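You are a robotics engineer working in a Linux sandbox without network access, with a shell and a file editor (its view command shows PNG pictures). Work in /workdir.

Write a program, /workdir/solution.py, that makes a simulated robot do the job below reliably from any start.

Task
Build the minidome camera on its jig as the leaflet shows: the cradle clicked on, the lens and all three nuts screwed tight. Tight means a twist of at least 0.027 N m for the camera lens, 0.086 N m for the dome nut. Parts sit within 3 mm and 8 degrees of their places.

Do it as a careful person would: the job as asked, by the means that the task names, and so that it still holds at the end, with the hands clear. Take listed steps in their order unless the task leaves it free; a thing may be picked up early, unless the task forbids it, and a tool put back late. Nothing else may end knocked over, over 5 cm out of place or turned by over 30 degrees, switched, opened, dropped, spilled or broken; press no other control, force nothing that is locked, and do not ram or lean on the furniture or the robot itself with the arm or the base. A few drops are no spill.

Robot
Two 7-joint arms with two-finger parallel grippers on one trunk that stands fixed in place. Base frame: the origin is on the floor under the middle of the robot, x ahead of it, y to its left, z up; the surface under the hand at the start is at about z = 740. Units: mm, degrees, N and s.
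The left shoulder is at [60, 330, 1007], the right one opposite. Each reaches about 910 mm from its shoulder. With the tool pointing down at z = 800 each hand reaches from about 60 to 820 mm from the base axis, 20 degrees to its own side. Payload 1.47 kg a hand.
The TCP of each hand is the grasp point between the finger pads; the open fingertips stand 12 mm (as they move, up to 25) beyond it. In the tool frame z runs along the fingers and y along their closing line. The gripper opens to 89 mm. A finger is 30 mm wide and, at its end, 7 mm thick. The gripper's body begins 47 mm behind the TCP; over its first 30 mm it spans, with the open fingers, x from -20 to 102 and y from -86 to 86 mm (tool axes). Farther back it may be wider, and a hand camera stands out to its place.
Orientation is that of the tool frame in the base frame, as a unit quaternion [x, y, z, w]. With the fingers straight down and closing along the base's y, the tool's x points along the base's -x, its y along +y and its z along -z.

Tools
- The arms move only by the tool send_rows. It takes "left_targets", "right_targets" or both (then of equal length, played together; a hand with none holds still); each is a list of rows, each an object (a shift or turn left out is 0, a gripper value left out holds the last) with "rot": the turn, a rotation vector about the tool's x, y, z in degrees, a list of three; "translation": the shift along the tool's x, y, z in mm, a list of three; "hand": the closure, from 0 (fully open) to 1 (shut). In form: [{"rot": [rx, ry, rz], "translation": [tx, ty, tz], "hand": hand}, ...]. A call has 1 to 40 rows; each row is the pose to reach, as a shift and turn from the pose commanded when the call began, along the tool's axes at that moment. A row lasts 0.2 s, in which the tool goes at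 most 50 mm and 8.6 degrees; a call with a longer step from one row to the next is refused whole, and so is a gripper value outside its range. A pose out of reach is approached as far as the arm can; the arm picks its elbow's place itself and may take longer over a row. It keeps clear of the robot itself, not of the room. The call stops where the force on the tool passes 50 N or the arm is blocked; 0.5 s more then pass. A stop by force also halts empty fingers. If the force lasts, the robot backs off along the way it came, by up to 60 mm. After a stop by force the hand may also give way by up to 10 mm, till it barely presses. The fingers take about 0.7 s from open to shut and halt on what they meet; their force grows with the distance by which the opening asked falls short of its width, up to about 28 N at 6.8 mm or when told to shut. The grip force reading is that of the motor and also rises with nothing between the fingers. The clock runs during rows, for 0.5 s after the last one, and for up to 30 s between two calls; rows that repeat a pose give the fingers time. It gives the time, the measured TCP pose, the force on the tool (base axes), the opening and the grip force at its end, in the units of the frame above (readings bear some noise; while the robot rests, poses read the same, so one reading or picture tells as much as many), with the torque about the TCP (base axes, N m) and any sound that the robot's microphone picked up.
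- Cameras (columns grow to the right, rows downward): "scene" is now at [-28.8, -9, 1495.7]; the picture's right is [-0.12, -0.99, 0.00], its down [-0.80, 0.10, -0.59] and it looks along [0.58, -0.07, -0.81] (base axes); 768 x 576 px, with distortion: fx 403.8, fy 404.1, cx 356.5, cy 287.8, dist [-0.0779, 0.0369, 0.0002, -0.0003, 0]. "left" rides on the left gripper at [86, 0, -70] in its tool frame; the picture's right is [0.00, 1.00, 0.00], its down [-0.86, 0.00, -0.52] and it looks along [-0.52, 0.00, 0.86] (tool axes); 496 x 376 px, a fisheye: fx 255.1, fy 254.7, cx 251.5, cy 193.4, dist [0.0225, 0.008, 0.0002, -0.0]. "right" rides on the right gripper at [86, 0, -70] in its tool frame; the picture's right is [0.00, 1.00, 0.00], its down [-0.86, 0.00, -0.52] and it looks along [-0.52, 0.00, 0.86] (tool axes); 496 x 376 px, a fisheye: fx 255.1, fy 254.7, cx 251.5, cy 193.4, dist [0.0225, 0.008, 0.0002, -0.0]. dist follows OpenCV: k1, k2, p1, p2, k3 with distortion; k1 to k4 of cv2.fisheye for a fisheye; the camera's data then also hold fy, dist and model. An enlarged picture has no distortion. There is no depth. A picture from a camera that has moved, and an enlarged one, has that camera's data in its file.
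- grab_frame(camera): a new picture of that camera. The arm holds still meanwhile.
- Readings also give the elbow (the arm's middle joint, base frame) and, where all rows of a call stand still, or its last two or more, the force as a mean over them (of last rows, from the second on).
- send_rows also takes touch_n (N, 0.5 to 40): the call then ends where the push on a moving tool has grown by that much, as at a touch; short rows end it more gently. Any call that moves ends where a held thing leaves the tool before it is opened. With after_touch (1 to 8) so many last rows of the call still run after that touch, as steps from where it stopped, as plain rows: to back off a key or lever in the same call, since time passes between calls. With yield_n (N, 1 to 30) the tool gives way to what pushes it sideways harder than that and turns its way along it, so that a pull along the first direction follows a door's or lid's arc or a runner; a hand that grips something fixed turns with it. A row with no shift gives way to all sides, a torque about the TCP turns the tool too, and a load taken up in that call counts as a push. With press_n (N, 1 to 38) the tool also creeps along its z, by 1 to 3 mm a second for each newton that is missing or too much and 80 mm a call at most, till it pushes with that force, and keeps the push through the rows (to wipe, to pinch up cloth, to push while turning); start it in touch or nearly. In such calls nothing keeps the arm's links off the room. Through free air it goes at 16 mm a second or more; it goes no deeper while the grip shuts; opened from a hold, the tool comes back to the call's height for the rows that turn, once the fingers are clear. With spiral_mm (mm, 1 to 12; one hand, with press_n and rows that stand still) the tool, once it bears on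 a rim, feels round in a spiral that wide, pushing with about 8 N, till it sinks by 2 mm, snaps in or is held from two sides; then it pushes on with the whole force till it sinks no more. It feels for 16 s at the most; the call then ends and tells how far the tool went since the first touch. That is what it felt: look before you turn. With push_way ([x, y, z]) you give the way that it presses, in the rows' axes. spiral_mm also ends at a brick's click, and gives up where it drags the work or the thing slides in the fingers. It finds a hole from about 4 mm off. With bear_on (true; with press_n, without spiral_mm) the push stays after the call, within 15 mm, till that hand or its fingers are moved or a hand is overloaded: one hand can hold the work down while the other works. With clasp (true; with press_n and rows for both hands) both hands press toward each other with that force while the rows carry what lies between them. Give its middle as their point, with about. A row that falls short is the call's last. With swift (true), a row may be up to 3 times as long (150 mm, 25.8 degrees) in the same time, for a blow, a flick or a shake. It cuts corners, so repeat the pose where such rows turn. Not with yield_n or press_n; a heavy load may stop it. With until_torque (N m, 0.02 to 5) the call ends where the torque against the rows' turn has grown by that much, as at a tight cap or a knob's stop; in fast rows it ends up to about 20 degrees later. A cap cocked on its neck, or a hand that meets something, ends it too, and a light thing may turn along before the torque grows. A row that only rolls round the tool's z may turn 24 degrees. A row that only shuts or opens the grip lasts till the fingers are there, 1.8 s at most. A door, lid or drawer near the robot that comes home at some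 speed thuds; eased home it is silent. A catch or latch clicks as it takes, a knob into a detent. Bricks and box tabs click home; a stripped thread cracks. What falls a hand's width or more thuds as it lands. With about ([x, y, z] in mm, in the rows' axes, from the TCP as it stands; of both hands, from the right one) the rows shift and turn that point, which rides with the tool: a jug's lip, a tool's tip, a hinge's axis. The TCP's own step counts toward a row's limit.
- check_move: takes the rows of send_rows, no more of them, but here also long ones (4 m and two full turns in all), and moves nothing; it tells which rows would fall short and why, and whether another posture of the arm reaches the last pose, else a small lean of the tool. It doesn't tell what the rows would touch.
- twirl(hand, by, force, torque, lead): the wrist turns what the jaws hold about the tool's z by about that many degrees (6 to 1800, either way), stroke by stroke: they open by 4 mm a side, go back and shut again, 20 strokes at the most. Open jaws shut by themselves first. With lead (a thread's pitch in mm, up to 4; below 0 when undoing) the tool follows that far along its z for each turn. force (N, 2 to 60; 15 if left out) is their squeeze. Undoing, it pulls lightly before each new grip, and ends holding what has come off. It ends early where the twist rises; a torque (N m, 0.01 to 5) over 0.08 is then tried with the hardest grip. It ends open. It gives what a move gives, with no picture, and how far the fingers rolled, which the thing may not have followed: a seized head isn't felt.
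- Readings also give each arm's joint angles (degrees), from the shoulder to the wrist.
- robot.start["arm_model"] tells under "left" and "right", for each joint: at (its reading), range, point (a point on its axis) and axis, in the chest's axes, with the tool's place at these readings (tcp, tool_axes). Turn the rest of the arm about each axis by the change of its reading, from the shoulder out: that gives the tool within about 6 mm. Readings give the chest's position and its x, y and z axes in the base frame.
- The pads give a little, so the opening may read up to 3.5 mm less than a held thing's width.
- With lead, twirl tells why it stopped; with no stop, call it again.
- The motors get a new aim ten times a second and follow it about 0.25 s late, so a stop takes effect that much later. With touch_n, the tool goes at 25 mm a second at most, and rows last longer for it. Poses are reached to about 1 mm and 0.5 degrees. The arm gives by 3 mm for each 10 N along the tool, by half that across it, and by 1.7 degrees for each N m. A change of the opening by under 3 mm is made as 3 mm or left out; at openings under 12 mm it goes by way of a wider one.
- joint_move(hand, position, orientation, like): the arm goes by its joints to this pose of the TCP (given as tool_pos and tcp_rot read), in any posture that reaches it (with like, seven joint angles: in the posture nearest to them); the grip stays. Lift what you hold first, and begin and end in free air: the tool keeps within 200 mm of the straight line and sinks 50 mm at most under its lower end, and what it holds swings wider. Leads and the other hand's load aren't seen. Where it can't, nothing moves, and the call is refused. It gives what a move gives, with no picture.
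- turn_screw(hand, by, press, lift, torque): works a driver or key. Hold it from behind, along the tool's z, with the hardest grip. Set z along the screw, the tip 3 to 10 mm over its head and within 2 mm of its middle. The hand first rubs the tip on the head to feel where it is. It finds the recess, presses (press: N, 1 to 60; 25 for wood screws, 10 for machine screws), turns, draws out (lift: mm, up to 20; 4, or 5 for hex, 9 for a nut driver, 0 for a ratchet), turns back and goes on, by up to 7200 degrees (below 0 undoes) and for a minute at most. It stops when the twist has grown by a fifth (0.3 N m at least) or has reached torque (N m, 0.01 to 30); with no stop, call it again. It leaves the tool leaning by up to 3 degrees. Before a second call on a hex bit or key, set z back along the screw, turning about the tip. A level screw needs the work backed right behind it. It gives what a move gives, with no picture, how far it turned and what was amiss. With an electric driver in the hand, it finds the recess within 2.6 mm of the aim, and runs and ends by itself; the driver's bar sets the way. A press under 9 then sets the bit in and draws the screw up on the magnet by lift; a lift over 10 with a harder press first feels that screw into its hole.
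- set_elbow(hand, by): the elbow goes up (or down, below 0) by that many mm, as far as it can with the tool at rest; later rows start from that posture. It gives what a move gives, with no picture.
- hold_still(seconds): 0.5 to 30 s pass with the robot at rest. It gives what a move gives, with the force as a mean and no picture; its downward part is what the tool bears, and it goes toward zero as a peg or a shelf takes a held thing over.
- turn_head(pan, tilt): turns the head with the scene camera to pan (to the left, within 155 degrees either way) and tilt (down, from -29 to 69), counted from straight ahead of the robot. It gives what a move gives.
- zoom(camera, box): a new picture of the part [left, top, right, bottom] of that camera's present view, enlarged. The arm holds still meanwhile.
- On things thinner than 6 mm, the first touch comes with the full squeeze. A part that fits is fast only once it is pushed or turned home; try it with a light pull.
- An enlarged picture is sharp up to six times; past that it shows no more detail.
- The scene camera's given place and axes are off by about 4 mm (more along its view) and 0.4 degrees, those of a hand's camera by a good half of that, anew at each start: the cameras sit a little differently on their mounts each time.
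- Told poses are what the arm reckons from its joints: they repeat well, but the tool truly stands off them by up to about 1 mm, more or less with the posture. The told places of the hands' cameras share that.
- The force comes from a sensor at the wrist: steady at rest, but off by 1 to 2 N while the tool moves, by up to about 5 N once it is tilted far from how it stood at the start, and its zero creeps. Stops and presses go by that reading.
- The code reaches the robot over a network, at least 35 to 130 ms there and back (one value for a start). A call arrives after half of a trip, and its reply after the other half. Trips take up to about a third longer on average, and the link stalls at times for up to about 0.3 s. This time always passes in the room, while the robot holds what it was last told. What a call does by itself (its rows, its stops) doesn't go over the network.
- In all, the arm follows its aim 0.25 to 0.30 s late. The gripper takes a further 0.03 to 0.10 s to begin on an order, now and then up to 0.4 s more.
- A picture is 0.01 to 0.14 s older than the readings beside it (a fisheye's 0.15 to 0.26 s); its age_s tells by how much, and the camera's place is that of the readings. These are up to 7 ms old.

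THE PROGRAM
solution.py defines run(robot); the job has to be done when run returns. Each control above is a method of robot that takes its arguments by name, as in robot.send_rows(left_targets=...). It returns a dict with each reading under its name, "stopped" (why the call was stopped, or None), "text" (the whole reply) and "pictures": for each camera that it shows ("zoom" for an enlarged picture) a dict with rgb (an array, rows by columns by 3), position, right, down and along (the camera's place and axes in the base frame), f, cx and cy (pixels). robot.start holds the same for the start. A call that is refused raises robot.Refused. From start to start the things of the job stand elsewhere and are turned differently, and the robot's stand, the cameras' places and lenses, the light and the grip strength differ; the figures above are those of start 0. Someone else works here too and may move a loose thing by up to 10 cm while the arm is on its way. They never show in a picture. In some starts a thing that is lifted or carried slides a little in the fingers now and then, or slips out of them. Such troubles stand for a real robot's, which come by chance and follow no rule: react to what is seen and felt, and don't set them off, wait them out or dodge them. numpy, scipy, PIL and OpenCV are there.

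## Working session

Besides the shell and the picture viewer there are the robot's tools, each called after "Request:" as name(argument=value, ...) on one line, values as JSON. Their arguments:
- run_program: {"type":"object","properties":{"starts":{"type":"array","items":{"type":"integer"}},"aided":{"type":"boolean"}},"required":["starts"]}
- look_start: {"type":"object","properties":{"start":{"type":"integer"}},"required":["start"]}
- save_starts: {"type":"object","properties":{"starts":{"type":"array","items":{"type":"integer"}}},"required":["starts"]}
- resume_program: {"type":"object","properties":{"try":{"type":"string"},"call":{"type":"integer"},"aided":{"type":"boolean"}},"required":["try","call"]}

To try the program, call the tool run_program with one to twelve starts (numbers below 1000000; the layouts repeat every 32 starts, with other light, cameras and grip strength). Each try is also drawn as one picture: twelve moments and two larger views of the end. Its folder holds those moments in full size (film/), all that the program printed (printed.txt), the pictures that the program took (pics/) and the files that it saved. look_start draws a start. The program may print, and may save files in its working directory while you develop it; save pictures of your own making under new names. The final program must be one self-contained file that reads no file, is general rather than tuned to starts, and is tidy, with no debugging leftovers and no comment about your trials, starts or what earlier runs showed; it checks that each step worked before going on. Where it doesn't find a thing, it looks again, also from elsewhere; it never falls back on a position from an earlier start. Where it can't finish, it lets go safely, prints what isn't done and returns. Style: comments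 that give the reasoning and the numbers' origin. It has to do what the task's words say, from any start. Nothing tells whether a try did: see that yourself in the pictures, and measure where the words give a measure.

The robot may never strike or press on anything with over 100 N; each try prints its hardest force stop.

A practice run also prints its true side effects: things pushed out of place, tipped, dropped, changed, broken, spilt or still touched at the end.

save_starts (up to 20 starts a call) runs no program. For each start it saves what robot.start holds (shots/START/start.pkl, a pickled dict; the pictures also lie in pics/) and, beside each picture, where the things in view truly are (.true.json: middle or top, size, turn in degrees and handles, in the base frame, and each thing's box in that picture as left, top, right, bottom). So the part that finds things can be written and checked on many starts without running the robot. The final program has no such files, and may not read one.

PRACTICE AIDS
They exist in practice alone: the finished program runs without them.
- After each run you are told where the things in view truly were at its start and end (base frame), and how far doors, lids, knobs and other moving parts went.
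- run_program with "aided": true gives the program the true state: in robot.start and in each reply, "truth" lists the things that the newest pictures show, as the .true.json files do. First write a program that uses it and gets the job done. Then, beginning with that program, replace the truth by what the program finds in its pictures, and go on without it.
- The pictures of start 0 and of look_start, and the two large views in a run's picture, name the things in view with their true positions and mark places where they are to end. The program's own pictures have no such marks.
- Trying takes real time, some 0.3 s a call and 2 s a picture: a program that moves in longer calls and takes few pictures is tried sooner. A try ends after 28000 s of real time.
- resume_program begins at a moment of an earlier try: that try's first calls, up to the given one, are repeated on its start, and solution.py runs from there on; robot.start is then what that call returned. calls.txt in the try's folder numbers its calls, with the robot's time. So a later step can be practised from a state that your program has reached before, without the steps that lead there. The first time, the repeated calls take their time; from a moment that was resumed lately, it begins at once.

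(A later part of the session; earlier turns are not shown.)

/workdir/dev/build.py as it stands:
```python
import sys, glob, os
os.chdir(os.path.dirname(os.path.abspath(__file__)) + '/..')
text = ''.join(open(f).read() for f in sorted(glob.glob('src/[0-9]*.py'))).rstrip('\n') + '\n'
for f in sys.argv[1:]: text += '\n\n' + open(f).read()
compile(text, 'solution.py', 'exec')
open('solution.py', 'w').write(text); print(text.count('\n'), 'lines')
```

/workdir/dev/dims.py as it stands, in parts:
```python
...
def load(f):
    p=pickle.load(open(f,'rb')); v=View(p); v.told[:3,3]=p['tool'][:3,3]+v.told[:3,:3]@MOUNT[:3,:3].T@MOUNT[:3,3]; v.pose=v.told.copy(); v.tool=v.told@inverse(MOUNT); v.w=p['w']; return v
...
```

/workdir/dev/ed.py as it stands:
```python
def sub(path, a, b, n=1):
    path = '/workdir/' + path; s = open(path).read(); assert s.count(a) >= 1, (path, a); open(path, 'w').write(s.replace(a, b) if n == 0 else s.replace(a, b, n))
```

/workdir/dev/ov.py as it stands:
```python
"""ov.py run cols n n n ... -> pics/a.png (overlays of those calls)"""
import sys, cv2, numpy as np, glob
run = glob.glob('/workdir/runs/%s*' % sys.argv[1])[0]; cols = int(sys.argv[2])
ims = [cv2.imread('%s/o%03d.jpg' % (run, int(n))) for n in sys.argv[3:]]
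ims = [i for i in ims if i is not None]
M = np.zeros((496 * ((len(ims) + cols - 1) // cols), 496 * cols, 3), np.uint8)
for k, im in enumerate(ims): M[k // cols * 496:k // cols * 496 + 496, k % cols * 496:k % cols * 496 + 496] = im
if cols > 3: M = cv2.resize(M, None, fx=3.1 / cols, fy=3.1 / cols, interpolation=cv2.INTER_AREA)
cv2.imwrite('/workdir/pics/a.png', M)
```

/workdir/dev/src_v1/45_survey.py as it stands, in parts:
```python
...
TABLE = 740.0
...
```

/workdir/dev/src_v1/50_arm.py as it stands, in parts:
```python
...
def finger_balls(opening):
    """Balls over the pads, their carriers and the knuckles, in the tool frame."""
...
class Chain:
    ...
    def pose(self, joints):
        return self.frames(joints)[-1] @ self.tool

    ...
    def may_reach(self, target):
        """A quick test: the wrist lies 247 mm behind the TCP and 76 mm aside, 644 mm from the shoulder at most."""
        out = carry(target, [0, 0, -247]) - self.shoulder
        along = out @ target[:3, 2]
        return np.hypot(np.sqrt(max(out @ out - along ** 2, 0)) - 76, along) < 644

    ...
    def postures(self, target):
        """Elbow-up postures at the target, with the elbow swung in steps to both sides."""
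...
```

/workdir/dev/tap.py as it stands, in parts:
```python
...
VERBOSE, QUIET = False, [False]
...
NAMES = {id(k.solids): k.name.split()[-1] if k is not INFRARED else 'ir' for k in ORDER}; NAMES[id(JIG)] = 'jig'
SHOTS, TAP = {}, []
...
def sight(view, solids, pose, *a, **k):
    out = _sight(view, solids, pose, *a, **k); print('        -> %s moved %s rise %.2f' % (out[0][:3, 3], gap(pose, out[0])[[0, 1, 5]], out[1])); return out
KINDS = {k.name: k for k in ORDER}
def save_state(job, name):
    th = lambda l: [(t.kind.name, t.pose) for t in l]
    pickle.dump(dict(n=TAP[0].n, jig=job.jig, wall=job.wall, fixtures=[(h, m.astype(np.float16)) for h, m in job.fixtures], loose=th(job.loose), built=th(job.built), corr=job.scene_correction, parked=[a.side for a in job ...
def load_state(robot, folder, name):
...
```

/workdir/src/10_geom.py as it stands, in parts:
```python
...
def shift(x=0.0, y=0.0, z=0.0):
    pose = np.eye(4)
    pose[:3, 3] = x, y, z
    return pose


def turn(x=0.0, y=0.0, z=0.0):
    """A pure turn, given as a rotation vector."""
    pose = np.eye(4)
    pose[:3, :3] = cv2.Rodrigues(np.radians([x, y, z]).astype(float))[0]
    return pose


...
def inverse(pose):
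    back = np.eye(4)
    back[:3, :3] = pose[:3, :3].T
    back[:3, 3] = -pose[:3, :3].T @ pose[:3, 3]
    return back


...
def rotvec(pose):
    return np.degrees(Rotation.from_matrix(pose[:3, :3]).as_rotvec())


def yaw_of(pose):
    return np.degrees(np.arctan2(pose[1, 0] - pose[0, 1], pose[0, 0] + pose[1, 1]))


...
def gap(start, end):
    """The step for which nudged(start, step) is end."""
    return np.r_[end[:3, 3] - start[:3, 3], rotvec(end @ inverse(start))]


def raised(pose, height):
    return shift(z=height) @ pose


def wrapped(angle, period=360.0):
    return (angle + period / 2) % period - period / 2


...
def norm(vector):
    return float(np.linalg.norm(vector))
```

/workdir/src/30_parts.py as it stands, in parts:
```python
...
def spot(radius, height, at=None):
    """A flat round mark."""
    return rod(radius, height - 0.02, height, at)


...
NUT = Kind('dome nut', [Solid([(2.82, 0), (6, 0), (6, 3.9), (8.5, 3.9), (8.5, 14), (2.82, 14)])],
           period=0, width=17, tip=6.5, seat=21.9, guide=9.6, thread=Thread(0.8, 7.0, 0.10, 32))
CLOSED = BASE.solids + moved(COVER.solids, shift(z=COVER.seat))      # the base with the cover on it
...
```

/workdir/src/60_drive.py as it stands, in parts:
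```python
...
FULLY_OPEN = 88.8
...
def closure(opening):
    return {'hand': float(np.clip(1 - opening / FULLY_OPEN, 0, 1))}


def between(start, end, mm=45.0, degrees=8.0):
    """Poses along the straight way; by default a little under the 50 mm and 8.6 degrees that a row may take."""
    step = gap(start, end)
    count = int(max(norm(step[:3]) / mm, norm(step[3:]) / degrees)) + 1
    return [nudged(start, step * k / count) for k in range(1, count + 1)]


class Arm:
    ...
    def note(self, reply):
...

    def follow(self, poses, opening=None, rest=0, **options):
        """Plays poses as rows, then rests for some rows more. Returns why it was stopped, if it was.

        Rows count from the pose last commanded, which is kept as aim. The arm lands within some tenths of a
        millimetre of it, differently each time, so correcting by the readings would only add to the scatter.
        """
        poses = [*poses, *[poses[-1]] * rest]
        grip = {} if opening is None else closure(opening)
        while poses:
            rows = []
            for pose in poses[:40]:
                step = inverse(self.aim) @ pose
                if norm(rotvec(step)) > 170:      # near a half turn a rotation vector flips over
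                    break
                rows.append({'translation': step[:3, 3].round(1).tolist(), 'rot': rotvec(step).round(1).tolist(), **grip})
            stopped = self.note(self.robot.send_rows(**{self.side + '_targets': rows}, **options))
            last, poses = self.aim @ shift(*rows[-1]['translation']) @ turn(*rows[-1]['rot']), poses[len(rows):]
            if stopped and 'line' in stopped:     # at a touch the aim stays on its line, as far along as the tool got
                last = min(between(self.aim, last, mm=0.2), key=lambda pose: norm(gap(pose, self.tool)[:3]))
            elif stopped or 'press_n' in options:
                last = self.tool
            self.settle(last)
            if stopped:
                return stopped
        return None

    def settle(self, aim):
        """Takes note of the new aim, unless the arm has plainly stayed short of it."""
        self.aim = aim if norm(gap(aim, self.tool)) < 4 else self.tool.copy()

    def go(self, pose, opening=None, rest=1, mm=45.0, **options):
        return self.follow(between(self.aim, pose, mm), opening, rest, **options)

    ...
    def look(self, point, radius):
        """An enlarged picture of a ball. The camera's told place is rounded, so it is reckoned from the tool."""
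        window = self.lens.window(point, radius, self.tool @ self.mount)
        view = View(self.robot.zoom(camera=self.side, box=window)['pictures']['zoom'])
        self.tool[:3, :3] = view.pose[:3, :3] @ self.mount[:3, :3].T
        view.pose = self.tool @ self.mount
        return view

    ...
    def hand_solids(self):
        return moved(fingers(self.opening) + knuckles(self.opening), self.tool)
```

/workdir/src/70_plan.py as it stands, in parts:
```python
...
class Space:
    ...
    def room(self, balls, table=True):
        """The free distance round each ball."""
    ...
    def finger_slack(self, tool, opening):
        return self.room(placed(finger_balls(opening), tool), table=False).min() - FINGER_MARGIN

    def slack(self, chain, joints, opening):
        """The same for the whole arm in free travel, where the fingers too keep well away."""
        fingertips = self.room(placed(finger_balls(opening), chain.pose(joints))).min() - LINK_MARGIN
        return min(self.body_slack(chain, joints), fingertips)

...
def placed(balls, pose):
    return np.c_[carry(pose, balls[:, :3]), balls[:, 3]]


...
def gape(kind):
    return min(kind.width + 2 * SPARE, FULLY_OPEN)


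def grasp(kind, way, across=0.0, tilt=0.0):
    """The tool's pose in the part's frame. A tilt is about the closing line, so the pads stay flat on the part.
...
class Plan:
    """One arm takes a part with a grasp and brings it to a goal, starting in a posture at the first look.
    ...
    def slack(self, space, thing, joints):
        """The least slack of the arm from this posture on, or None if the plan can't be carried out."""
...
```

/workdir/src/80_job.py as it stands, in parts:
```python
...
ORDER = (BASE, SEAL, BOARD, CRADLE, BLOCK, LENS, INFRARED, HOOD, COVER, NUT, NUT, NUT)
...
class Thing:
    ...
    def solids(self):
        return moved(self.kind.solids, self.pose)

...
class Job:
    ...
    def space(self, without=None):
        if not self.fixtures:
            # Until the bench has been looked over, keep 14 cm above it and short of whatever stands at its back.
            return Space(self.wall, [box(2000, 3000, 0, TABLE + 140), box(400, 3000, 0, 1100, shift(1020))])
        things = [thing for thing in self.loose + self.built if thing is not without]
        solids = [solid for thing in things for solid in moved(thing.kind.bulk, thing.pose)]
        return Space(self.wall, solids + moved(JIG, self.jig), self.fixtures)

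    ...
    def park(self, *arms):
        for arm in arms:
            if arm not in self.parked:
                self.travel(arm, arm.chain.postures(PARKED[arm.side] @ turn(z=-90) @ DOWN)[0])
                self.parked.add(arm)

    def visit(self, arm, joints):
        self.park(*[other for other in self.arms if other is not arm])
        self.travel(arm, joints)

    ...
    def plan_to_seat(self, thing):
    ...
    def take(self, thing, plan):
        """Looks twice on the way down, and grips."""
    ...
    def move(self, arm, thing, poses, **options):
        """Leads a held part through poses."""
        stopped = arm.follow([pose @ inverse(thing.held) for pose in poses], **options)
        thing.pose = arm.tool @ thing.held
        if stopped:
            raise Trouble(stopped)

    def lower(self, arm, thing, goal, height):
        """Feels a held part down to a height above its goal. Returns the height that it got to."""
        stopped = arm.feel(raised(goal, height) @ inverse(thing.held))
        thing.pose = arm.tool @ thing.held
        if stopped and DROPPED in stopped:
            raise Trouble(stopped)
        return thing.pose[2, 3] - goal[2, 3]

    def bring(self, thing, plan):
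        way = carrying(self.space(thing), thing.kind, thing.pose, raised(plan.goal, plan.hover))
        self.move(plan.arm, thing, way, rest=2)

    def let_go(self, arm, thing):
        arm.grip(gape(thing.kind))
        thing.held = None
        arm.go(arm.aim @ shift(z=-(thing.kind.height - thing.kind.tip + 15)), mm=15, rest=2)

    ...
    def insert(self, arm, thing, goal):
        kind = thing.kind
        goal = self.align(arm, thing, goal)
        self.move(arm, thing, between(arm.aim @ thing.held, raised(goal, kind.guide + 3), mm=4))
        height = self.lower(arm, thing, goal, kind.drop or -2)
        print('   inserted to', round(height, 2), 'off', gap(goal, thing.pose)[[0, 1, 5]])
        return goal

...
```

```bash
cd /workdir; ls -l --time-style=full-iso runs/023_start9 | awk '{print $7,$9}' | sort | cut -c1-8,19-; ls -l --time-style=full-iso runs/021_start9 | awk '{print $7,$9}' | sort | cut -c1-8,19- | grep -v jpg; ls -l --time-style=full-iso runs/018_start9 | awk '{print $7,$9}' | sort | cut -c1-8,19- | grep -E "state|solution|film"; nproc; uptime
```

```text
 
00:00:00 calls.txt
00:00:00 film.png
03:51:49 solution.py
03:51:53 o236.jpg
03:51:53 v236_nut.pkl
03:51:54 o238.jpg
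03:51:54 v238_nut.pkl
03:52:00 v243_nut.pkl
03:52:01 o243.jpg
03:52:01 v243_closed.pkl
03:55:45 o327.jpg
03:55:45 v327_nut.pkl
03:55:48 o331.jpg
03:55:48 v331_nut.pkl
03:55:50 o333.jpg
03:55:50 v333_nut.pkl
03:55:58 v338_nut.pkl
03:55:59 o338.jpg
03:55:59 v338_closed.pkl
04:01:40 o422.jpg
04:01:40 v422_nut.pkl
04:01:44 o427.jpg
04:01:44 v427_nut.pkl
04:01:46 o429.jpg
04:01:46 v429_nut.pkl
04:01:52 v434_nut.pkl
04:01:53 o434.jpg
04:01:53 v434_closed.pkl
04:11:24 pics
04:11:24 o518.jpg
04:11:24 v518_nut.pkl
04:11:25 state_12_down.pkl
04:11:25 printed.txt
04:11:46 film
 
00:00:00 calls.txt
00:00:00 film.png
03:24:24 solution.py
03:24:38 state_8_cover.pkl
03:24:42 v219_cover.pkl
03:24:44 v221_cover.pkl
03:24:50 v226_cover.pkl
03:24:51 v226_base.pkl
03:25:01 v232_cover.pkl
03:25:01 state_9_nut.pkl
03:25:03 v236_nut.pkl
03:25:05 v238_nut.pkl
03:25:10 v243_nut.pkl
03:25:11 v243_base.pkl
03:31:54 v391_nut.pkl
03:31:55 state_10_nut.pkl
03:31:57 v395_nut.pkl
03:31:59 v397_nut.pkl
03:32:05 v402_nut.pkl
03:32:06 v402_base.pkl
03:41:08 v591_nut.pkl
03:41:09 state_11_nut.pkl
03:41:13 v596_nut.pkl
03:41:15 v598_nut.pkl
03:41:20 v603_nut.pkl
03:41:20 v603_base.pkl
03:45:20 pics
03:45:21 v792_nut.pkl
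03:45:22 printed.txt
03:45:57 film
00:00:00 film.png
03:05:10 solution.py
03:05:59 state_0_base.pkl
03:06:22 state_1_ring.pkl
03:06:43 state_2_board.pkl
03:07:02 state_3_cradle.pkl
03:07:32 state_4_block.pkl
03:07:50 state_5_lens.pkl
03:09:31 state_6_ir.pkl
03:09:52 state_7_hood.pkl
03:10:17 film
2
 04:12:09 up  3:00,  0 users,  load average: 0.00, 0.01, 0.00
```

```bash
cd /workdir; cat > dev/offline.py <<'E'
"""offline Job from saved states: exec(open('dev/offline.py').read()); job = offline_job('018_start9+023_start9', '12_down')"""
__file__ = '/workdir/dev/lib.py'
exec(open('/workdir/dev/lib.py').read())
def offline_job(folder, name):
    d = pickle.load(open(glob.glob('/workdir/runs/%s/state_0*.pkl' % folder.split('+')[0])[0], 'rb')); d.update(pickle.load(open('/workdir/runs/%s/state_%s.pkl' % (folder.split('+')[-1], name), 'rb')))
    class R: start = d['start']
    job = Job(R); KINDS = {k.name: k for k in ORDER}
    job.jig, job.wall, job.fixtures, job.scene_correction = d['jig'], d['wall'], [(h, m.astype(float)) for h, m in d['fixtures']], d['corr']
    job.loose, job.built = [[Thing(KINDS[n], p) for n, p in d[k]] for k in ('loose', 'built')]
    return job
E
cat > /tmp/t.py <<'E'
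exec(open('/workdir/dev/offline.py').read())
job = offline_job('018_start9+023_start9', '12_down')
thing = job.built[-3]; base = job.built[0]; space = job.space(thing); arm = job.right
for way in (0, 180):
    hold = grasp(NUT, way); tool = thing.pose @ hold
    print(yaw_of(thing.pose), space.finger_slack(tool, gape(NUT)), arm.chain.may_reach(tool), space.room(placed(finger_balls(31), tool), table=False))
    for j in arm.chain.postures(tool @ shift(z=-100))[:3]: print(j, space.slack(arm.chain, j, FULLY_OPEN), Plan(arm, hold, thing.pose, 0, 32, j).slack(space, thing, j))
for t in job.built: print(t.kind.name, t.pose[:3, 3])
E
python3 /tmp/t.py
```

```text
-0.002932371626131875 5.432990594166654 True [13.42 11.76 11.32  7.59 15.86 25.78 13.1  13.84 22.   39.92 12.85 11.18 10.96  7.43 15.26 25.36 12.75 13.5  21.61 39.44]
-0.002932371626131875 5.432990594166654 True [ 7.43 10.96 11.18 12.85 12.75 13.5  15.26 25.36 21.61 39.44  7.59 11.32 11.76 13.42 13.1  13.84 15.86 25.78 22.   39.92]
dome base [647.48 -40.17 752.  ]
sealing ring [647.61 -39.04 764.  ]
camera board [648.6  -38.48 764.  ]
sensor cradle [648.29 -39.87 766.  ]
sensor block [648.28 -40.43 778.2 ]
camera lens [647.57 -40.37 794.3 ]
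infrared ring [647.91 -40.07 793.1 ]
lens hood [648.46 -40.01 801.1 ]
dome cover [647.74 -40.36 768.  ]
dome nut [701.36 -39.91 774.79]
dome nut [621.55   6.55 774.59]
dome nut [620.16 -86.21 774.89]
```

```bash
cd /workdir; python3 - <<'E'
import sys; sys.path.insert(0,'dev')
from ed import sub
s = open('src/60_drive.py').read()
a = s.index("    def follow(self"); b = s.index("    def settle(self")
s = s[:a] + '''    def follow(self, poses, opening=None, rest=0, **options):
        """Plays poses as rows, then rests for some rows more. Returns why it was stopped, if it was."""
        return self.play([(pose, opening) for pose in [*poses, *[poses[-1]] * rest]], **options)

    def play(self, steps, **options):
        """Plays pairs of pose and opening (None: as it is) as rows.

        Rows count from the pose last commanded, which is kept as aim. The arm lands within some tenths of a
        millimetre of it, differently each time, so correcting by the readings would only add to the scatter.
        The robot takes rows to a tenth of a millimetre and degree; unrounded, aim would drift away from it.
        """
        while steps:
            rows = []
            for pose, opening in steps[:40]:
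                step = inverse(self.aim) @ pose
                if norm(rotvec(step)) > 170:      # near a half turn a rotation vector flips over
                    break
                rows.append({'translation': step[:3, 3].round(1).tolist(), 'rot': rotvec(step).round(1).tolist(),
                             **({} if opening is None else closure(opening))})
            stopped = self.note(self.robot.send_rows(**{self.side + '_targets': rows}, **options))
            last, steps = self.aim @ shift(*rows[-1]['translation']) @ turn(*rows[-1]['rot']), steps[len(rows):]
            if stopped and 'line' in stopped:     # at a touch the aim stays on its line, as far along as the tool got
                last = min(between(self.aim, last, mm=0.2), key=lambda pose: norm(gap(pose, self.tool)[:3]))
            elif stopped or 'press_n' in options:
                last = self.tool
            self.settle(last)
            if stopped:
                return stopped
        return None

''' + s[b:]
open('src/60_drive.py', 'w').write(s)
E
cat > /tmp/tail.py <<'E'
KEEP = True
NAMES[id(CLOSED)] = 'closed'
def twist(arm, axis):
    return arm.torque[2] + np.cross(arm.tool[:3, 3] - axis, arm.force)[2] / 1000
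def truth():
    print('   truth', [(t.get('middle'), t.get('turn', t.get('turned'))) for t in (TAP[0].truth or []) if 'nut' in t.get('name', '') or 'cover' in t.get('name', '')] or TAP[0].truth, 'real %.0f' % (time.time() - T0))
def arc(start, end, step=8.2): return np.linspace(start, end, int(abs(end - start) / step) + 2)[1:]
def spin(arm, thing, strokes):
    thread, middle, grip = thing.kind.thread, arm.aim @ thing.held, inverse(thing.held)
    ajar, swing = thing.kind.width + 6, thread.swing
    def tool(at, k): return raised(middle, -0.5 - k * thread.pitch * swing / 180) @ turn(z=-at) @ grip
    steps = []
    for k in range(strokes):
        steps += [(tool(at, k), 0) for at in [*arc(-swing if k else 0, swing, 22), swing]] + [(tool(swing, k), ajar)]
        steps += [(tool(at, k), ajar) for at in [*arc(swing, -swing, 22), -swing]] + [(tool(-swing, k), 0)]
    steps[-1:] = [(tool(at, strokes), ajar) for at in arc(-swing, 0, 22)]
    print(arm.play(steps, swift=True))
    thing.pose = tool(0, strokes) @ thing.held
def screw(self, arm, thing, most):
    thread, middle, grip = thing.kind.thread, arm.aim @ thing.held, inverse(thing.held)
    loose = thing.kind.width + 6
    now, turned = 0.0, 0.0
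    def tool(at, sunk): return raised(middle, -sunk) @ turn(z=-at) @ grip
    def sunk(by): return thread.pitch * by / 360
    tight = False
    QUIET[0] = True
    while not tight and turned < most - 5:
        angle = -thread.swing
        arm.follow([arm.aim, *[tool(at, sunk(turned)) for at in arc(now, angle, 22)]], opening=loose, rest=1, swift=True)
        zero = twist(arm, middle[:3, 3])
        arm.grip(0)
        z2 = twist(arm, middle[:3, 3])
        stopped = arm.follow([tool(at, sunk(turned)) for at in arc(angle, thread.swing)], until_torque=thread.torque)
        now = -wrapped(yaw_of(arm.tool @ thing.held) - yaw_of(middle))
        turned += now - angle
        print('   turned', round(turned), 'zero %.3f %.3f tq %.3f' % (zero, z2, twist(arm, middle[:3, 3]) - zero), arm.force, (stopped or '')[:60], arm.heard)
        if stopped:
            at = now
            for more in range(3, 31, 3):
                if at + more > thread.swing + 3: break
                now = at + more
                arm.follow([tool(now, sunk(turned))], rest=1)
                print('     +', more, 'tq %.3f' % (twist(arm, middle[:3, 3]) - zero), arm.force, arm.heard)
                if twist(arm, middle[:3, 3]) - zero > 0.14: tight = True; break
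    arm.grip(loose)
    print('   open tq %.3f' % (twist(arm, middle[:3, 3]) - zero))
    arm.follow([tool(at, sunk(turned)) for at in arc(now, 0)])
    QUIET[0] = False
    thing.pose = raised(middle, -sunk(turned))
    return turned, tight
def _run(robot):
    global T0
    T0 = time.time()
    job = load_state(robot.real, '018_start9+021_start9', '9_nut'); robot = TAP[0]
    base = job.built[0]
    for k in range(3):
        thing = next(t for t in job.loose if t.kind is NUT)
        plan = job.plan_to_seat(thing); arm = plan.arm
        QUIET[0] = True
        job.take(thing, plan); job.bring(thing, plan); goal = plan.goal
        view = arm.look(goal[:3, 3] + [0, 0, 20], 32); truth()
        thing.pose, rise, support = sight(view, NUT.solids, arm.tool @ thing.held, 4, arm.hand_solids(), None)
        thing.held = inverse(arm.tool) @ thing.pose
        seen, rise, support = sight(view, CLOSED, base.pose, 3, arm.hand_solids() + thing.solids(), (0,))
        goal = seen @ inverse(base.pose) @ goal
        job.move(arm, thing, between(arm.aim @ thing.held, raised(goal, NUT.guide + 3), mm=4))
        print('height', job.lower(arm, thing, goal, -2))
        QUIET[0] = False
        spin(arm, thing, 28)
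        QUIET[0] = True
        thing.hold = inverse(thing.held)
        job.let_go(arm, thing); job.loose.remove(thing); job.built.append(thing)
        job.spot(arm, arm.look(thing.middle(), 25), thing, 4); truth()
        arm.go(raised(arm.aim, max(TABLE + 135 - arm.tool[2, 3], 0)), rest=0)
        thing.exit = arm.joints
    save_state(job, '12_down')
    for rnd in range(4):
        done = 0
        for thing in job.built[-3:]:
            print('== round', rnd, thing.pose[:3, 3])
            QUIET[0] = True
            job.visit(arm, thing.exit)
            at = thing.pose @ thing.hold
            arm.go(at @ shift(z=-22), rest=0); arm.go(at, mm=6, touch_n=6)
            thing.held = inverse(thing.hold)
            turned, tight = screw(job, arm, thing, 256)
            QUIET[0] = True
            job.let_go(arm, thing)
            job.spot(arm, arm.look(thing.middle(), 25), thing, 4); truth()
            arm.go(raised(arm.aim, max(TABLE + 135 - arm.tool[2, 3], 0)), rest=0)
            done += tight and turned < 20
        if done == 3: break
    job.park(*job.arms)
E
python3 dev/build.py dev/tap.py /tmp/tail.py; python3 -c "
import json,glob
print(open(glob.glob('shots/0/pics/*scene.true.json')[0]).read()[:500])"
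```

```text
1644 lines
{"time_s": 0.0, "things": [{"name": "dome base", "centre": [450.0, -53.0, 756.0], "size": [112.0, 122.0, 31.0], "yaw": 93.0, "tilt": 0, "foot_top_z": [740.0, 771.0], "box": [320, 286, 370, 335]}, {"name": "blue sealing ring", "centre": [748.0, 151.0, 754.0], "size": [82.0, 82.0, 4.0], "yaw": -90.0, "tilt": 0, "foot_top_z": [752.0, 756.0]}, {"name": "camera board", "centre": [607.0, 177.0, 746.0], "size": [42.0, 42.0, 12.0], "yaw": -30.0, "tilt": 0, "foot_top_z": [740.0, 752.0], "box": [234, 256,
```

```bash
cd /workdir; python3 - <<'E'
s = open('/tmp/tail.py').read()
a = s.index("    print('   truth'"); b = s.index("def arc(")
s = s[:a] + """    try:
        th = TAP[0].truth; th = th.get('things') if isinstance(th, dict) else th
        print('   truth', [(t['centre'], t['yaw'], t['tilt']) for t in th if 'nut' in t['name'] or 'cover' in t['name']], 'real %.0f' % (time.time() - T0))
    except Exception as e: print('   truth?', str(TAP[0].truth)[:200], 'real %.0f' % (time.time() - T0))
""" + s[b:]
open('/tmp/tail.py', 'w').write(s)
E
python3 dev/build.py dev/tap.py /tmp/tail.py
```

```text
1647 lines
```

Request:
resume_program(try="021_start9", call=233, aided=true)

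```text
start 9: the program ran to its end; ended at 1051 s after 356 calls; force stops 0; side effects: none; picture: runs/024_start9/film.png
truly, at the start (base frame, mm): dome base middle [433.0, 50.0, 756.0], turned 47.0 degrees; blue sealing ring middle [748.0, 151.0, 754.0], turned -90.0 degrees; camera board middle [638.0, 239.0, 746.0], turned 103.0 degrees; sensor block middle [572.0, 186.0, 750.0], turned -63.0 degrees; infrared ring middle [608.0, -360.0, 744.0], turned -81.0 degrees; lens hood middle [801.0, -297.0, 745.0], turned -92.0 degrees; dome cover middle [719.0, -185.0, 768.0], turned 17.0 degrees; sensor cradle middle [567.0, 288.0, 749.0], turned 131.0 degrees; camera lens middle [681.0, -287.0, 749.0], turned -120.0 degrees; dome nut middle [615.0, -276.0, 747.0], turned -51.0 degrees; dome nut middle [773.0, -74.0, 747.0], turned 107.0 degrees; dome nut middle [585.0, -197.0, 747.0], turned 45.0 degrees; yellow network plug middle [662.0, 426.0, 746.0], turned -90.0 degrees; green power plug middle [660.0, 491.0, 746.0], turned -90.0 degrees
truly, at the end (base frame, mm): dome base middle [650.0, -39.0, 768.0], turned -91.0 degrees; blue sealing ring middle [647.0, -39.0, 766.0], turned -91.0 degrees; camera board middle [647.0, -39.0, 770.0], turned -90.0 degrees; infrared ring middle [646.0, -39.0, 797.0], turned -60.0 degrees; lens hood middle [646.0, -39.0, 807.0], turned -62.0 degrees; dome cover middle [643.0, -29.0, 795.0], turned 29.0 degrees; sensor cradle middle [647.0, -39.0, 776.0], turned 90.0 degrees; camera lens middle [647.0, -38.0, 803.0], turned -91.0 degrees; dome nut middle [702.0, -40.0, 781.0], turned 169.0 degrees; dome nut middle [620.0, -85.0, 781.0], turned 125.0 degrees; dome nut middle [622.0, 8.0, 781.0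], turned 103.0 degrees
rew by the amount 
     + 3 tq 0.109 [-0.4 -1.2 -0.4] 
   turned 181 zero -0.010 0.019 tq 0.018 [-0.4 -1.3 -0.1] stopped in row 8 (right hand): the torque grew by the amount 
     + 3 tq 0.097 [-0.6 -3.2 -0.1] 
     + 6 tq 0.139 [-0.2 -1.7 -0.4] 
     + 9 tq 0.130 [-0.6 -1.9 -0.1] 
     + 12 tq 0.141 [-2.1 -1.8 -0.1] 
   open tq 0.056
      fit 544 nut [620.37 -86.3  773.92] yaw -75.3 lean 0.1 sup 0.87 | moved [0.67 0.15 0.87 0.  ] | free lean 0.3 0.88
        -> [620.2  -86.6  773.05] moved [ 0.49 -0.15  0.  ] rise 0.87
   truth [([643.0, -28.0, 795.0], 30.0, 0), ([702.0, -38.0, 781.0], 170.0, 0), ([621.0, -85.0, 781.0], 138.0, 0), ([621.0, 8.0, 781.0], 110.0, 0)] real 1554
== round 2 [701.45 -39.79 772.78]
   turned 6 zero -0.020 -0.030 tq -0.070 [ 0.3 -0.1 -0.3] stopped in row 3 (right hand): the torque grew by the amount 
     + 3 tq 0.141 [ 0.1 -2.5 -0.3] 
   open tq 0.000
      fit 557 nut [701.31 -40.36 774.37] yaw 0.0 lean 0.0 sup 0.86 | moved [-0.15 -0.57  1.56  0.  ] | free lean 0.6 0.87
        -> [700.17 -40.37 772.81] moved [-1.29 -0.58  0.  ] rise 1.56
   truth [([643.0, -29.0, 795.0], 29.0, 0), ([702.0, -40.0, 781.0], 170.0, 0), ([621.0, -85.0, 781.0], 138.0, 0), ([622.0, 8.0, 781.0], 109.0, 0)] real 1568
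== round 2 [620.9    6.15 772.43]
   turned 6 zero -0.020 -0.020 tq -0.110 [ 0.8 -1.3 -0.4] stopped in row 3 (right hand): the torque grew by the amount 
     + 3 tq 0.090 [ 0.6 -0.5 -0.5] 
     + 6 tq 0.130 [ 0.6 -1.  -0.5] 
     + 9 tq 0.120 [ 0.2 -1.2 -0.4] 
     + 12 tq 0.170 [ 0.5 -1.  -0.6] 
   open tq 0.000
      fit 573 nut [620.68   6.13 773.9 ] yaw -135.1 lean 0.0 sup 0.84 | moved [-0.21 -0.02  1.5   0.  ] | free lean 0.3 0.84
        -> [621.21   5.18 772.4 ] moved [ 0.32 -0.97  0.  ] rise 1.50
   truth [([642.0, -29.0, 795.0], 30.0, 0), ([701.0, -40.0, 781.0], 170.0, 0), ([620.0, -86.0, 781.0], 138.0, 0), ([621.0, 8.0, 781.0], 104.0, 0)] real 1589
== round 2 [619.7  -86.45 773.05]
   turned 2 zero -0.001 0.008 tq 0.040 [-0.3 -1.8  0.8] stopped in row 2 (right hand): the torque grew by the amount 
     + 3 tq 0.100 [ 0.3 -1.3 -0.3] 
     + 6 tq 0.140 [ 0.3 -0.8 -0.3] 
   open tq 0.020
      fit 587 nut [619.45 -86.37 773.95] yaw -75.3 lean 0.1 sup 0.88 | moved [-0.26  0.06  0.91  0.  ] | free lean 0.4 0.88
        -> [619.27 -86.68 773.04] moved [-0.44 -0.25  0.  ] rise 0.91
   truth [([643.0, -29.0, 795.0], 29.0, 0), ([702.0, -40.0, 781.0], 169.0, 0), ([620.0, -85.0, 781.0], 125.0, 0), ([622.0, 8.0, 781.0], 103.0, 0)] real 1607
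```

```bash
cd /workdir; grep -v -E "fit [0-9]|-> \[.*rise" runs/024_start9/printed.txt | cut -c1-190 | head -120
```

```text
   plan right tilt 0 0.1s yaw 180 -> 180 goal [701.48 -40.3  773.9 ] [  6.  22.  -0. 104.  -0.  54.   6.]
   truth [([644.0, -30.0, 796.0], 30.0, 0), ([703.0, -40.0, 805.0], -51.0, 0), ([773.0, -74.0, 747.0], 107.0, 0), ([585.0, -197.0, 747.0], 45.0, 0)] real 14
height 4.701319336918118
  247   422s r 40 rows hand 1.00 {'swift': True} -> [701.5, -39.8, 808.8] F[-0.6, -0.6, 1.6] Tz-0.020 w16.8/28 
  248   433s r 40 rows hand 1.00 {'swift': True} -> [700.9, -39.7, 808.3] F[-0.7, -1.2, 2.0] Tz-0.010 w16.8/28 
  249   443s r 40 rows hand 1.00 {'swift': True} -> [701.7, -40.0, 807.2] F[0.0, -1.1, -0.2] Tz-0.040 w16.8/28 
  250   453s r 40 rows hand 1.00 {'swift': True} -> [701.4, -40.3, 806.7] F[0.2, -0.7, 0.3] Tz-0.010 w16.5/28 
  251   464s r 40 rows hand 1.00 {'swift': True} -> [701.3, -40.0, 806.2] F[0.1, -0.5, -0.1] Tz-0.030 w16.8/28 
  252   474s r 40 rows hand 1.00 {'swift': True} -> [701.5, -40.0, 805.1] F[-0.2, -0.9, 0.1] Tz0.000 w16.5/28 
  253   484s r 40 rows hand 0.74 {'swift': True} -> [700.9, -39.7, 804.3] F[0.0, -1.0, -0.1] Tz-0.010 w22.7/0 
None
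   truth [([643.0, -30.0, 796.0], 30.0, 0), ([701.0, -39.0, 782.0], -3.0, 0), ([773.0, -74.0, 747.0], 107.0, 0), ([585.0, -197.0, 747.0], 45.0, 0)] real 167
   plan right tilt 0 0.0s yaw -165 -> -60 goal [620.6    6.67 773.9 ] [ 14.  20.  -0. 108.  -0.  52.  -1.]
   truth [([643.0, -30.0, 796.0], 30.0, 0), ([701.0, -39.0, 782.0], -3.0, 0), ([773.0, -74.0, 747.0], 107.0, 0), ([620.0, 9.0, 805.0], 154.0, 1)] real 183
height 4.100777688813878
  271   518s r 40 rows hand 1.00 {'swift': True} -> [621.1, 5.7, 809.0] F[-0.1, -1.0, 0.0] Tz0.000 w16.5/28 
  272   528s r 40 rows hand 1.00 {'swift': True} -> [620.8, 5.7, 808.3] F[0.0, -0.8, 0.1] Tz0.000 w16.8/28 
  273   539s r 40 rows hand 1.00 {'swift': True} -> [620.6, 5.8, 808.3] F[-0.4, -1.1, 2.7] Tz0.010 w16.8/28 
  274   549s r 40 rows hand 1.00 {'swift': True} -> [621.0, 6.2, 806.6] F[-0.3, -0.9, -0.3] Tz0.000 w16.8/27 
  275   559s r 40 rows hand 1.00 {'swift': True} -> [620.7, 6.1, 806.6] F[-0.4, -0.7, 0.0] Tz-0.030 w16.8/28 
  276   570s r 40 rows hand 1.00 {'swift': True} -> [620.6, 6.3, 805.8] F[-0.4, -0.8, -0.1] Tz-0.030 w16.8/28 
  277   580s r 40 rows hand 0.74 {'swift': True} -> [621.2, 5.8, 804.9] F[-0.1, -0.7, -0.1] Tz-0.010 w22.7/0 
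None
   truth [([643.0, -30.0, 796.0], 30.0, 0), ([702.0, -40.0, 782.0], -3.0, 0), ([773.0, -74.0, 747.0], 107.0, 0), ([621.0, 7.0, 782.0], -157.0, 0)] real 408
   plan right tilt 16 0.1s yaw -165 -> -120 goal [620.36 -86.87 773.9 ] [21. 46. -0. 71. -2. 47.  6.]
   truth [([643.0, -30.0, 796.0], 30.0, 0), ([702.0, -40.0, 782.0], -3.0, 0), ([621.0, -86.0, 804.0], 152.0, 0), ([621.0, 7.0, 782.0], -157.0, 0)] real 424
height 4.90145855257299
  296   614s r 40 rows hand 1.00 {'swift': True} -> [620.0, -85.6, 812.0] F[0.9, -0.9, -0.2] Tz0.010 w16.8/28 
  297   624s r 40 rows hand 1.00 {'swift': True} -> [620.2, -85.4, 811.0] F[-0.3, -1.0, -0.4] Tz0.000 w16.8/28 
  298   634s r 40 rows hand 1.00 {'swift': True} -> [620.1, -85.8, 810.5] F[0.9, -0.5, -0.4] Tz0.020 w16.8/28 
  299   644s r 40 rows hand 1.00 {'swift': True} -> [620.3, -85.2, 810.2] F[0.7, -1.4, 1.8] Tz0.040 w16.8/28 
  300   655s r 40 rows hand 1.00 {'swift': True} -> [619.8, -85.5, 809.7] F[-0.1, -0.9, -0.1] Tz0.010 w16.8/28 
  301   665s r 40 rows hand 1.00 {'swift': True} -> [620.0, -85.0, 809.6] F[-0.7, -1.9, 1.8] Tz0.030 w16.8/28 
  302   675s r 40 rows hand 0.74 {'swift': True} -> [620.2, -86.4, 808.1] F[0.0, -1.0, 0.0] Tz0.040 w22.7/0 
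None
   truth [([643.0, -28.0, 796.0], 30.0, 0), ([702.0, -38.0, 782.0], -3.0, 0), ([621.0, -85.0, 782.0], -136.0, 0), ([621.0, 9.0, 782.0], -157.0, 0)] real 728
== round 0 [701.46 -39.81 773.91]
   turned 64 zero -0.020 -0.020 tq -0.010 [ 0.4 -0.4  0. ]  
   turned 128 zero -0.020 0.000 tq -0.010 [ 0.3 -0.3 -0.3]  
   turned 192 zero -0.010 -0.010 tq -0.010 [-0.1 -1.1  0. ]  
   turned 256 zero -0.019 -0.019 tq -0.011 [ 0.5 -0.6 -0.1]  
   open tq 0.010
   truth [([643.0, -29.0, 796.0], 30.0, 0), ([702.0, -39.0, 781.0], 100.0, 0), ([621.0, -85.0, 782.0], -136.0, 0), ([622.0, 8.0, 782.0], -157.0, 0)] real 807
== round 0 [620.85   6.2  773.32]
   turned 64 zero -0.020 -0.010 tq -0.020 [ 0.1 -0.4 -0.1]  
   turned 128 zero -0.010 -0.010 tq -0.020 [ 0.2 -1.1  0.1]  
   turned 192 zero -0.020 -0.010 tq -0.010 [ 0.4 -0.8 -0.2]  
   turned 256 zero -0.020 -0.010 tq -0.020 [ 0.1 -0.9 -0.1]  
   open tq -0.000
   truth [([643.0, -30.0, 796.0], 30.0, 0), ([702.0, -39.0, 781.0], 100.0, 0), ([621.0, -86.0, 782.0], -136.0, 0), ([621.0, 7.0, 781.0], -51.0, 0)] real 896
== round 0 [619.74 -86.38 774.04]
   turned 64 zero 0.010 0.010 tq 0.039 [ 0.7 -1.4 -0.3]  
   turned 128 zero 0.010 -0.001 tq 0.009 [ 1.  -1.2 -0.2]  
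   turned 192 zero 0.020 0.009 tq 0.010 [-0.4 -1.1 -0.2]  
   turned 256 zero -0.000 0.009 tq 0.010 [ 0.2 -0.6  0. ]  
   open tq 0.038
   truth [([643.0, -28.0, 796.0], 30.0, 0), ([702.0, -38.0, 781.0], 100.0, 0), ([621.0, -85.0, 781.0], -35.0, 0), ([621.0, 8.0, 781.0], -51.0, 0)] real 1001
== round 1 [701.45 -39.78 773.35]
   turned 64 zero -0.020 -0.010 tq -0.010 [ 0.4 -0.2  0. ]  
   turned 128 zero -0.030 -0.010 tq 0.020 [ 0.3 -0.4  0.1]  
   turned 192 zero -0.020 -0.020 tq 0.030 [ 0.5 -1.2  0. ]  
   turned 230 zero -0.010 -0.010 tq -0.030 [ 0.5 -0.3 -0.1] stopped in row 6 (right hand): the torque grew by the amount 
     + 3 tq 0.030 [ 0.2 -0.7  0.1] 
     + 6 tq -0.000 [ 0.3 -0.7  0. ] 
     + 9 tq -0.010 [ 0.1 -0.6  0. ] 
     + 12 tq 0.010 [ 0.2 -0.9 -0.2] 
     + 15 tq 0.050 [ 0.2 -1.2  0.1] 
     + 18 tq 0.040 [ 0.5 -1.3 -0.1] 
     + 21 tq 0.040 [-0.1 -1.   0.1] 
     + 24 tq 0.060 [ 0.2 -0.6 -0.3] 
     + 27 tq 0.050 [ 0.3 -0.8 -0.3] 
   turned 241 zero -0.019 -0.010 tq -0.020 [ 0.7 -0.6 -0.3] stopped in row 3 (right hand): the torque grew by the amount 
     + 3 tq 0.070 [ 1.2 -1.1 -0.1] 
     + 6 tq 0.090 [-0.2 -2.   0.2] 
     + 9 tq 0.070 [ 0.5 -1.3 -0.2] 
     + 12 tq 0.110 [ 0.4 -1.  -0.1] 
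     + 15 tq 0.110 [ 0.1 -1.4 -0.1] 
     + 18 tq 0.120 [ 0.2 -0.9  0.1] 
     + 21 tq 0.110 [ 0.6 -1.  -0.4] 
     + 24 tq 0.120 [ 0.7 -0.9 -0.2] 
     + 27 tq 0.110 [ 0.6 -0.7 -0.3] 
     + 30 tq 0.130 [ 0.3 -0.7 -0.2] 
   turned 242 zero -0.020 -0.009 tq -0.051 [ 0.4  0.1 -0.3] stopped in row 2 (right hand): the torque grew by the amount 
     + 3 tq 0.080 [ 0.2 -0.3 -0.4] 
     + 6 tq 0.110 [ 0.3 -0.7 -0.1] 
     + 9 tq 0.130 [ 0.5 -1.  -0.3] 
     + 12 tq 0.151 [ 1.  -0.7 -0.5] 
   open tq 0.000
   truth [([643.0, -29.0, 796.0], 29.0, 0), ([702.0, -40.0, 781.0], 168.0, 0), ([620.0, -85.0, 781.0], -35.0, 0), ([622.0, 8.0, 781.0], -52.0, 0)] real 1158
== round 1 [620.9    6.15 772.74]
   turned 64 zero -0.010 -0.000 tq 0.040 [ 0.7 -1.1 -0.4]  
   turned 118 zero -0.020 -0.010 tq -0.039 [ 0.  -1.2 -0.3] stopped in row 8 (right hand): the torque grew by the amount 
     + 3 tq 0.070 [ 0.2 -0.3 -0.7] 
     + 6 tq 0.060 [ 0.1 -0.3 -0.9] 
     + 9 tq 0.100 [ 0.5 -1.1 -0.7] 
     + 12 tq 0.060 [ 0.8 -1.1 -0.6] 
   turned 120 zero -0.020 -0.000 tq -0.000 [-0.1 -0.5 -0.1] stopped in row 2 (right hand): the torque grew by the amount 
     + 3 tq 0.070 [ 0.6 -0.6 -0.6] 
     + 6 tq 0.040 [ 1.2 -0.1 -0.3] 
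     + 9 tq 0.110 [ 0.4  1.5 -0.5] 
     + 12 tq 0.100 [ 0.2  0.  -0.7] 
     + 15 tq 0.090 [ 1.1  0.1 -0.6] 
     + 18 tq 0.060 [ 1.   0.2 -0.3] 
     + 21 tq 0.090 [ 0.9 -0.2 -0.6] 
     + 24 tq 0.120 [ 1.1  1.6 -0.5] 
     + 27 tq 0.100 [ 0.2  0.3 -0.2] 
     + 30 tq 0.110 [ 0.7 -0.1 -0.5] 
   turned 120 zero -0.010 0.000 tq -0.020 [ 0.2  0.1 -0.1] stopped in row 2 (right hand): the torque grew by the amount 
     + 3 tq 0.090 [ 0.9 -0.2 -0.5] 
     + 6 tq 0.100 [ 1.3 -0.4 -0.6] 
     + 9 tq 0.080 [ 0.7 -0.7 -0.5] 
     + 12 tq 0.090 [ 0.4 -0.4 -0.4] 
     + 15 tq 0.100 [ 0.6 -0.8 -0.5] 
     + 18 tq 0.090 [ 0.9 -0.9 -0.4] 
     + 21 tq 0.110 [ 0.4 -0.8 -0.4] 
     + 24 tq 0.120 [ 0.8 -0.9 -0.7] 
     + 27 tq 0.140 [ 0.8 -0.8 -0.4] 
     + 30 tq 0.120 [ 0.7 -0.5 -0.4] 
   turned 121 zero -0.020 0.010 tq -0.030 [ 0.1 -0.4 -0.3] stopped in row 2 (right hand): the torque grew by the amount 
     + 3 tq 0.109 [ 1.1  0.  -0.4] 
```

```bash
cd /workdir
grep -n -A32 "== 1_ring" runs/018_start0/printed.txt | cut -c1-170; python3 dev/ov.py 018_start0 2 $(ls runs/018_start0/ | grep -E "v0[0-9]+_ring" | cut -c2-4)
```

```text
55:== 1_ring after call 53 levels [np.float64(-0.1), np.float64(0.3)] cpu 19
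56-   plan left tilt 0 0.0s yaw 120 -> 120 goal [648.65 -39.4  764.  ] [ 17.  51.   0.  55.  -0.  73. -44.]
57-   54    89s r joint_move  dq 1 -> [349.8, -305.2, 1180.1] F[-0.2, 0.0, 0.1] Tz-0.020 w88.7/0 
58-   55    93s l joint_move  dq 2 -> [718.9, 132.6, 877.2] F[-0.1, 0.1, 0.2] Tz0.000 w19.7/0 
59-   56    94s l 1 rows hand 0.76  -> [718.9, 132.6, 877.3] F[0.0, 0.2, 0.1] Tz0.000 w19.7/0 
60-      fit 57 ring [748.29 152.1  751.64] yaw -0.2 lean 0.0 sup 0.91 | moved [-2.73  1.34 -0.36  0.  ] | free lean 0.2 0.91
61-        -> [748.31 151.92 752.  ] moved [-2.7   1.17  0.  ] rise -0.36
62-   58    96s l 4 rows  -> [716.2, 133.2, 788.2] F[-0.3, 0.2, -0.1] Tz0.000 w19.7/0 
63-      fit 59 ring [747.95 152.38 752.27] yaw -0.2 lean 0.0 sup 0.84 | moved [-0.36  0.46  0.27  0.  ] | free lean 0.4 0.82
64-        -> [747.93 152.61 752.  ] moved [-0.38  0.69  0.  ] rise 0.27
65-   60    97s l 1 rows  -> [715.6, 134.4, 784.6] F[-0.2, -0.1, 0.1] Tz-0.010 w19.7/0 
66-   61    98s l 3 rows {'touch_n': 6} -> [715.5, 134.7, 776.5] F[-0.3, 0.7, 0.9] Tz0.000 w19.7/0 
67-   62   105s l 3 rows hand 1.00  -> [715.5, 133.4, 776.9] F[-0.2, 0.1, 0.1] Tz-0.010 w8.2/6 
68-   63   108s l 11 rows  -> [616.5, -57.4, 805.1] F[-0.1, 0.0, -0.1] Tz0.000 w8.2/7 
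69-      fit 64 ring [648.09 -39.73 782.16] yaw -0.6 lean 0.1 sup 0.78 | moved [-0.33 -0.92  1.92  0.  ] | free lean 1.4 0.87
70-        -> [648.02 -37.92 780.25] moved [-0.41  0.89  0.  ] rise 1.92
71-      fit 64 base [648.21 -38.23 751.91] yaw -0.1 lean 0.0 sup 0.86 | moved [-0.44  1.16 -0.09  0.11] | free lean 0.2 0.86
72-        -> [648.21 -38.3  752.  ] moved [-0.43  1.1   0.11] rise -0.09
73-   65   110s l 3 rows  -> [617.0, -57.8, 801.1] F[-0.4, 0.2, 0.0] Tz0.000 w8.2/6 
74-   66   111s l 3 rows  -> [616.6, -58.4, 797.0] F[-0.3, 0.3, 0.1] Tz-0.010 w8.2/6 
75-   67   112s l 2 rows  -> [616.9, -57.5, 794.1] F[-0.3, 0.0, 0.3] Tz0.000 w8.2/6 
76-   68   113s l 4 rows {'touch_n': 4.0} -> [617.0, -59.1, 792.1] F[-0.7, -0.2, 1.5] Tz0.020 w8.2/6 
77-   inserted to 3.08 off [ 0.23 -1.42 -0.36]
78-   69   114s l 1 rows hand 0.76  -> [616.5, -58.4, 791.5] F[-0.3, 0.0, 0.1] Tz0.000 w21.8/0 
79-   70   116s l 4 rows  -> [617.0, -58.8, 809.8] F[-0.4, 0.2, 0.0] Tz-0.010 w21.8/0 
80-      fit 71 ring [648.98 -39.76 762.61] yaw -0.1 lean 0.0 sup 0.65 | moved [ 0.77 -1.46 -1.39  0.  ] | free lean 0.3 0.64
81-        -> [649.05 -40.75 764.  ] moved [ 0.83 -2.45  0.  ] rise -1.39
82-   72   117s l 2 rows  -> [616.8, -58.5, 874.1] F[-0.5, 0.4, -0.5] Tz0.000 w21.8/0 
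83-== 2_board after call 72 levels [np.float64(-0.1), np.float64(0.3)] cpu 20
84-   plan left tilt 0 0.0s yaw -120 -> 180 goal [648.21 -38.3  764.  ] [ 15.  25.  -0. 101.  -0.  55.  75.]
85-   73   120s l joint_move  dq 1 -> [609.3, 179.0, 871.1] F[-0.4, 0.2, 0.2] Tz0.000 w21.8/0 
86-   74   121s l 1 rows hand 0.68  -> [609.3, 178.9, 871.1] F[-0.4, 0.2, 0.2] Tz0.000 w27.5/0 
87-      fit 75 board [606.86 178.25 740.38] yaw 60.0 lean 0.0 sup 0.80 | moved [-2.05  1.05  0.38  0.45] | free lean 1.5 0.84
```

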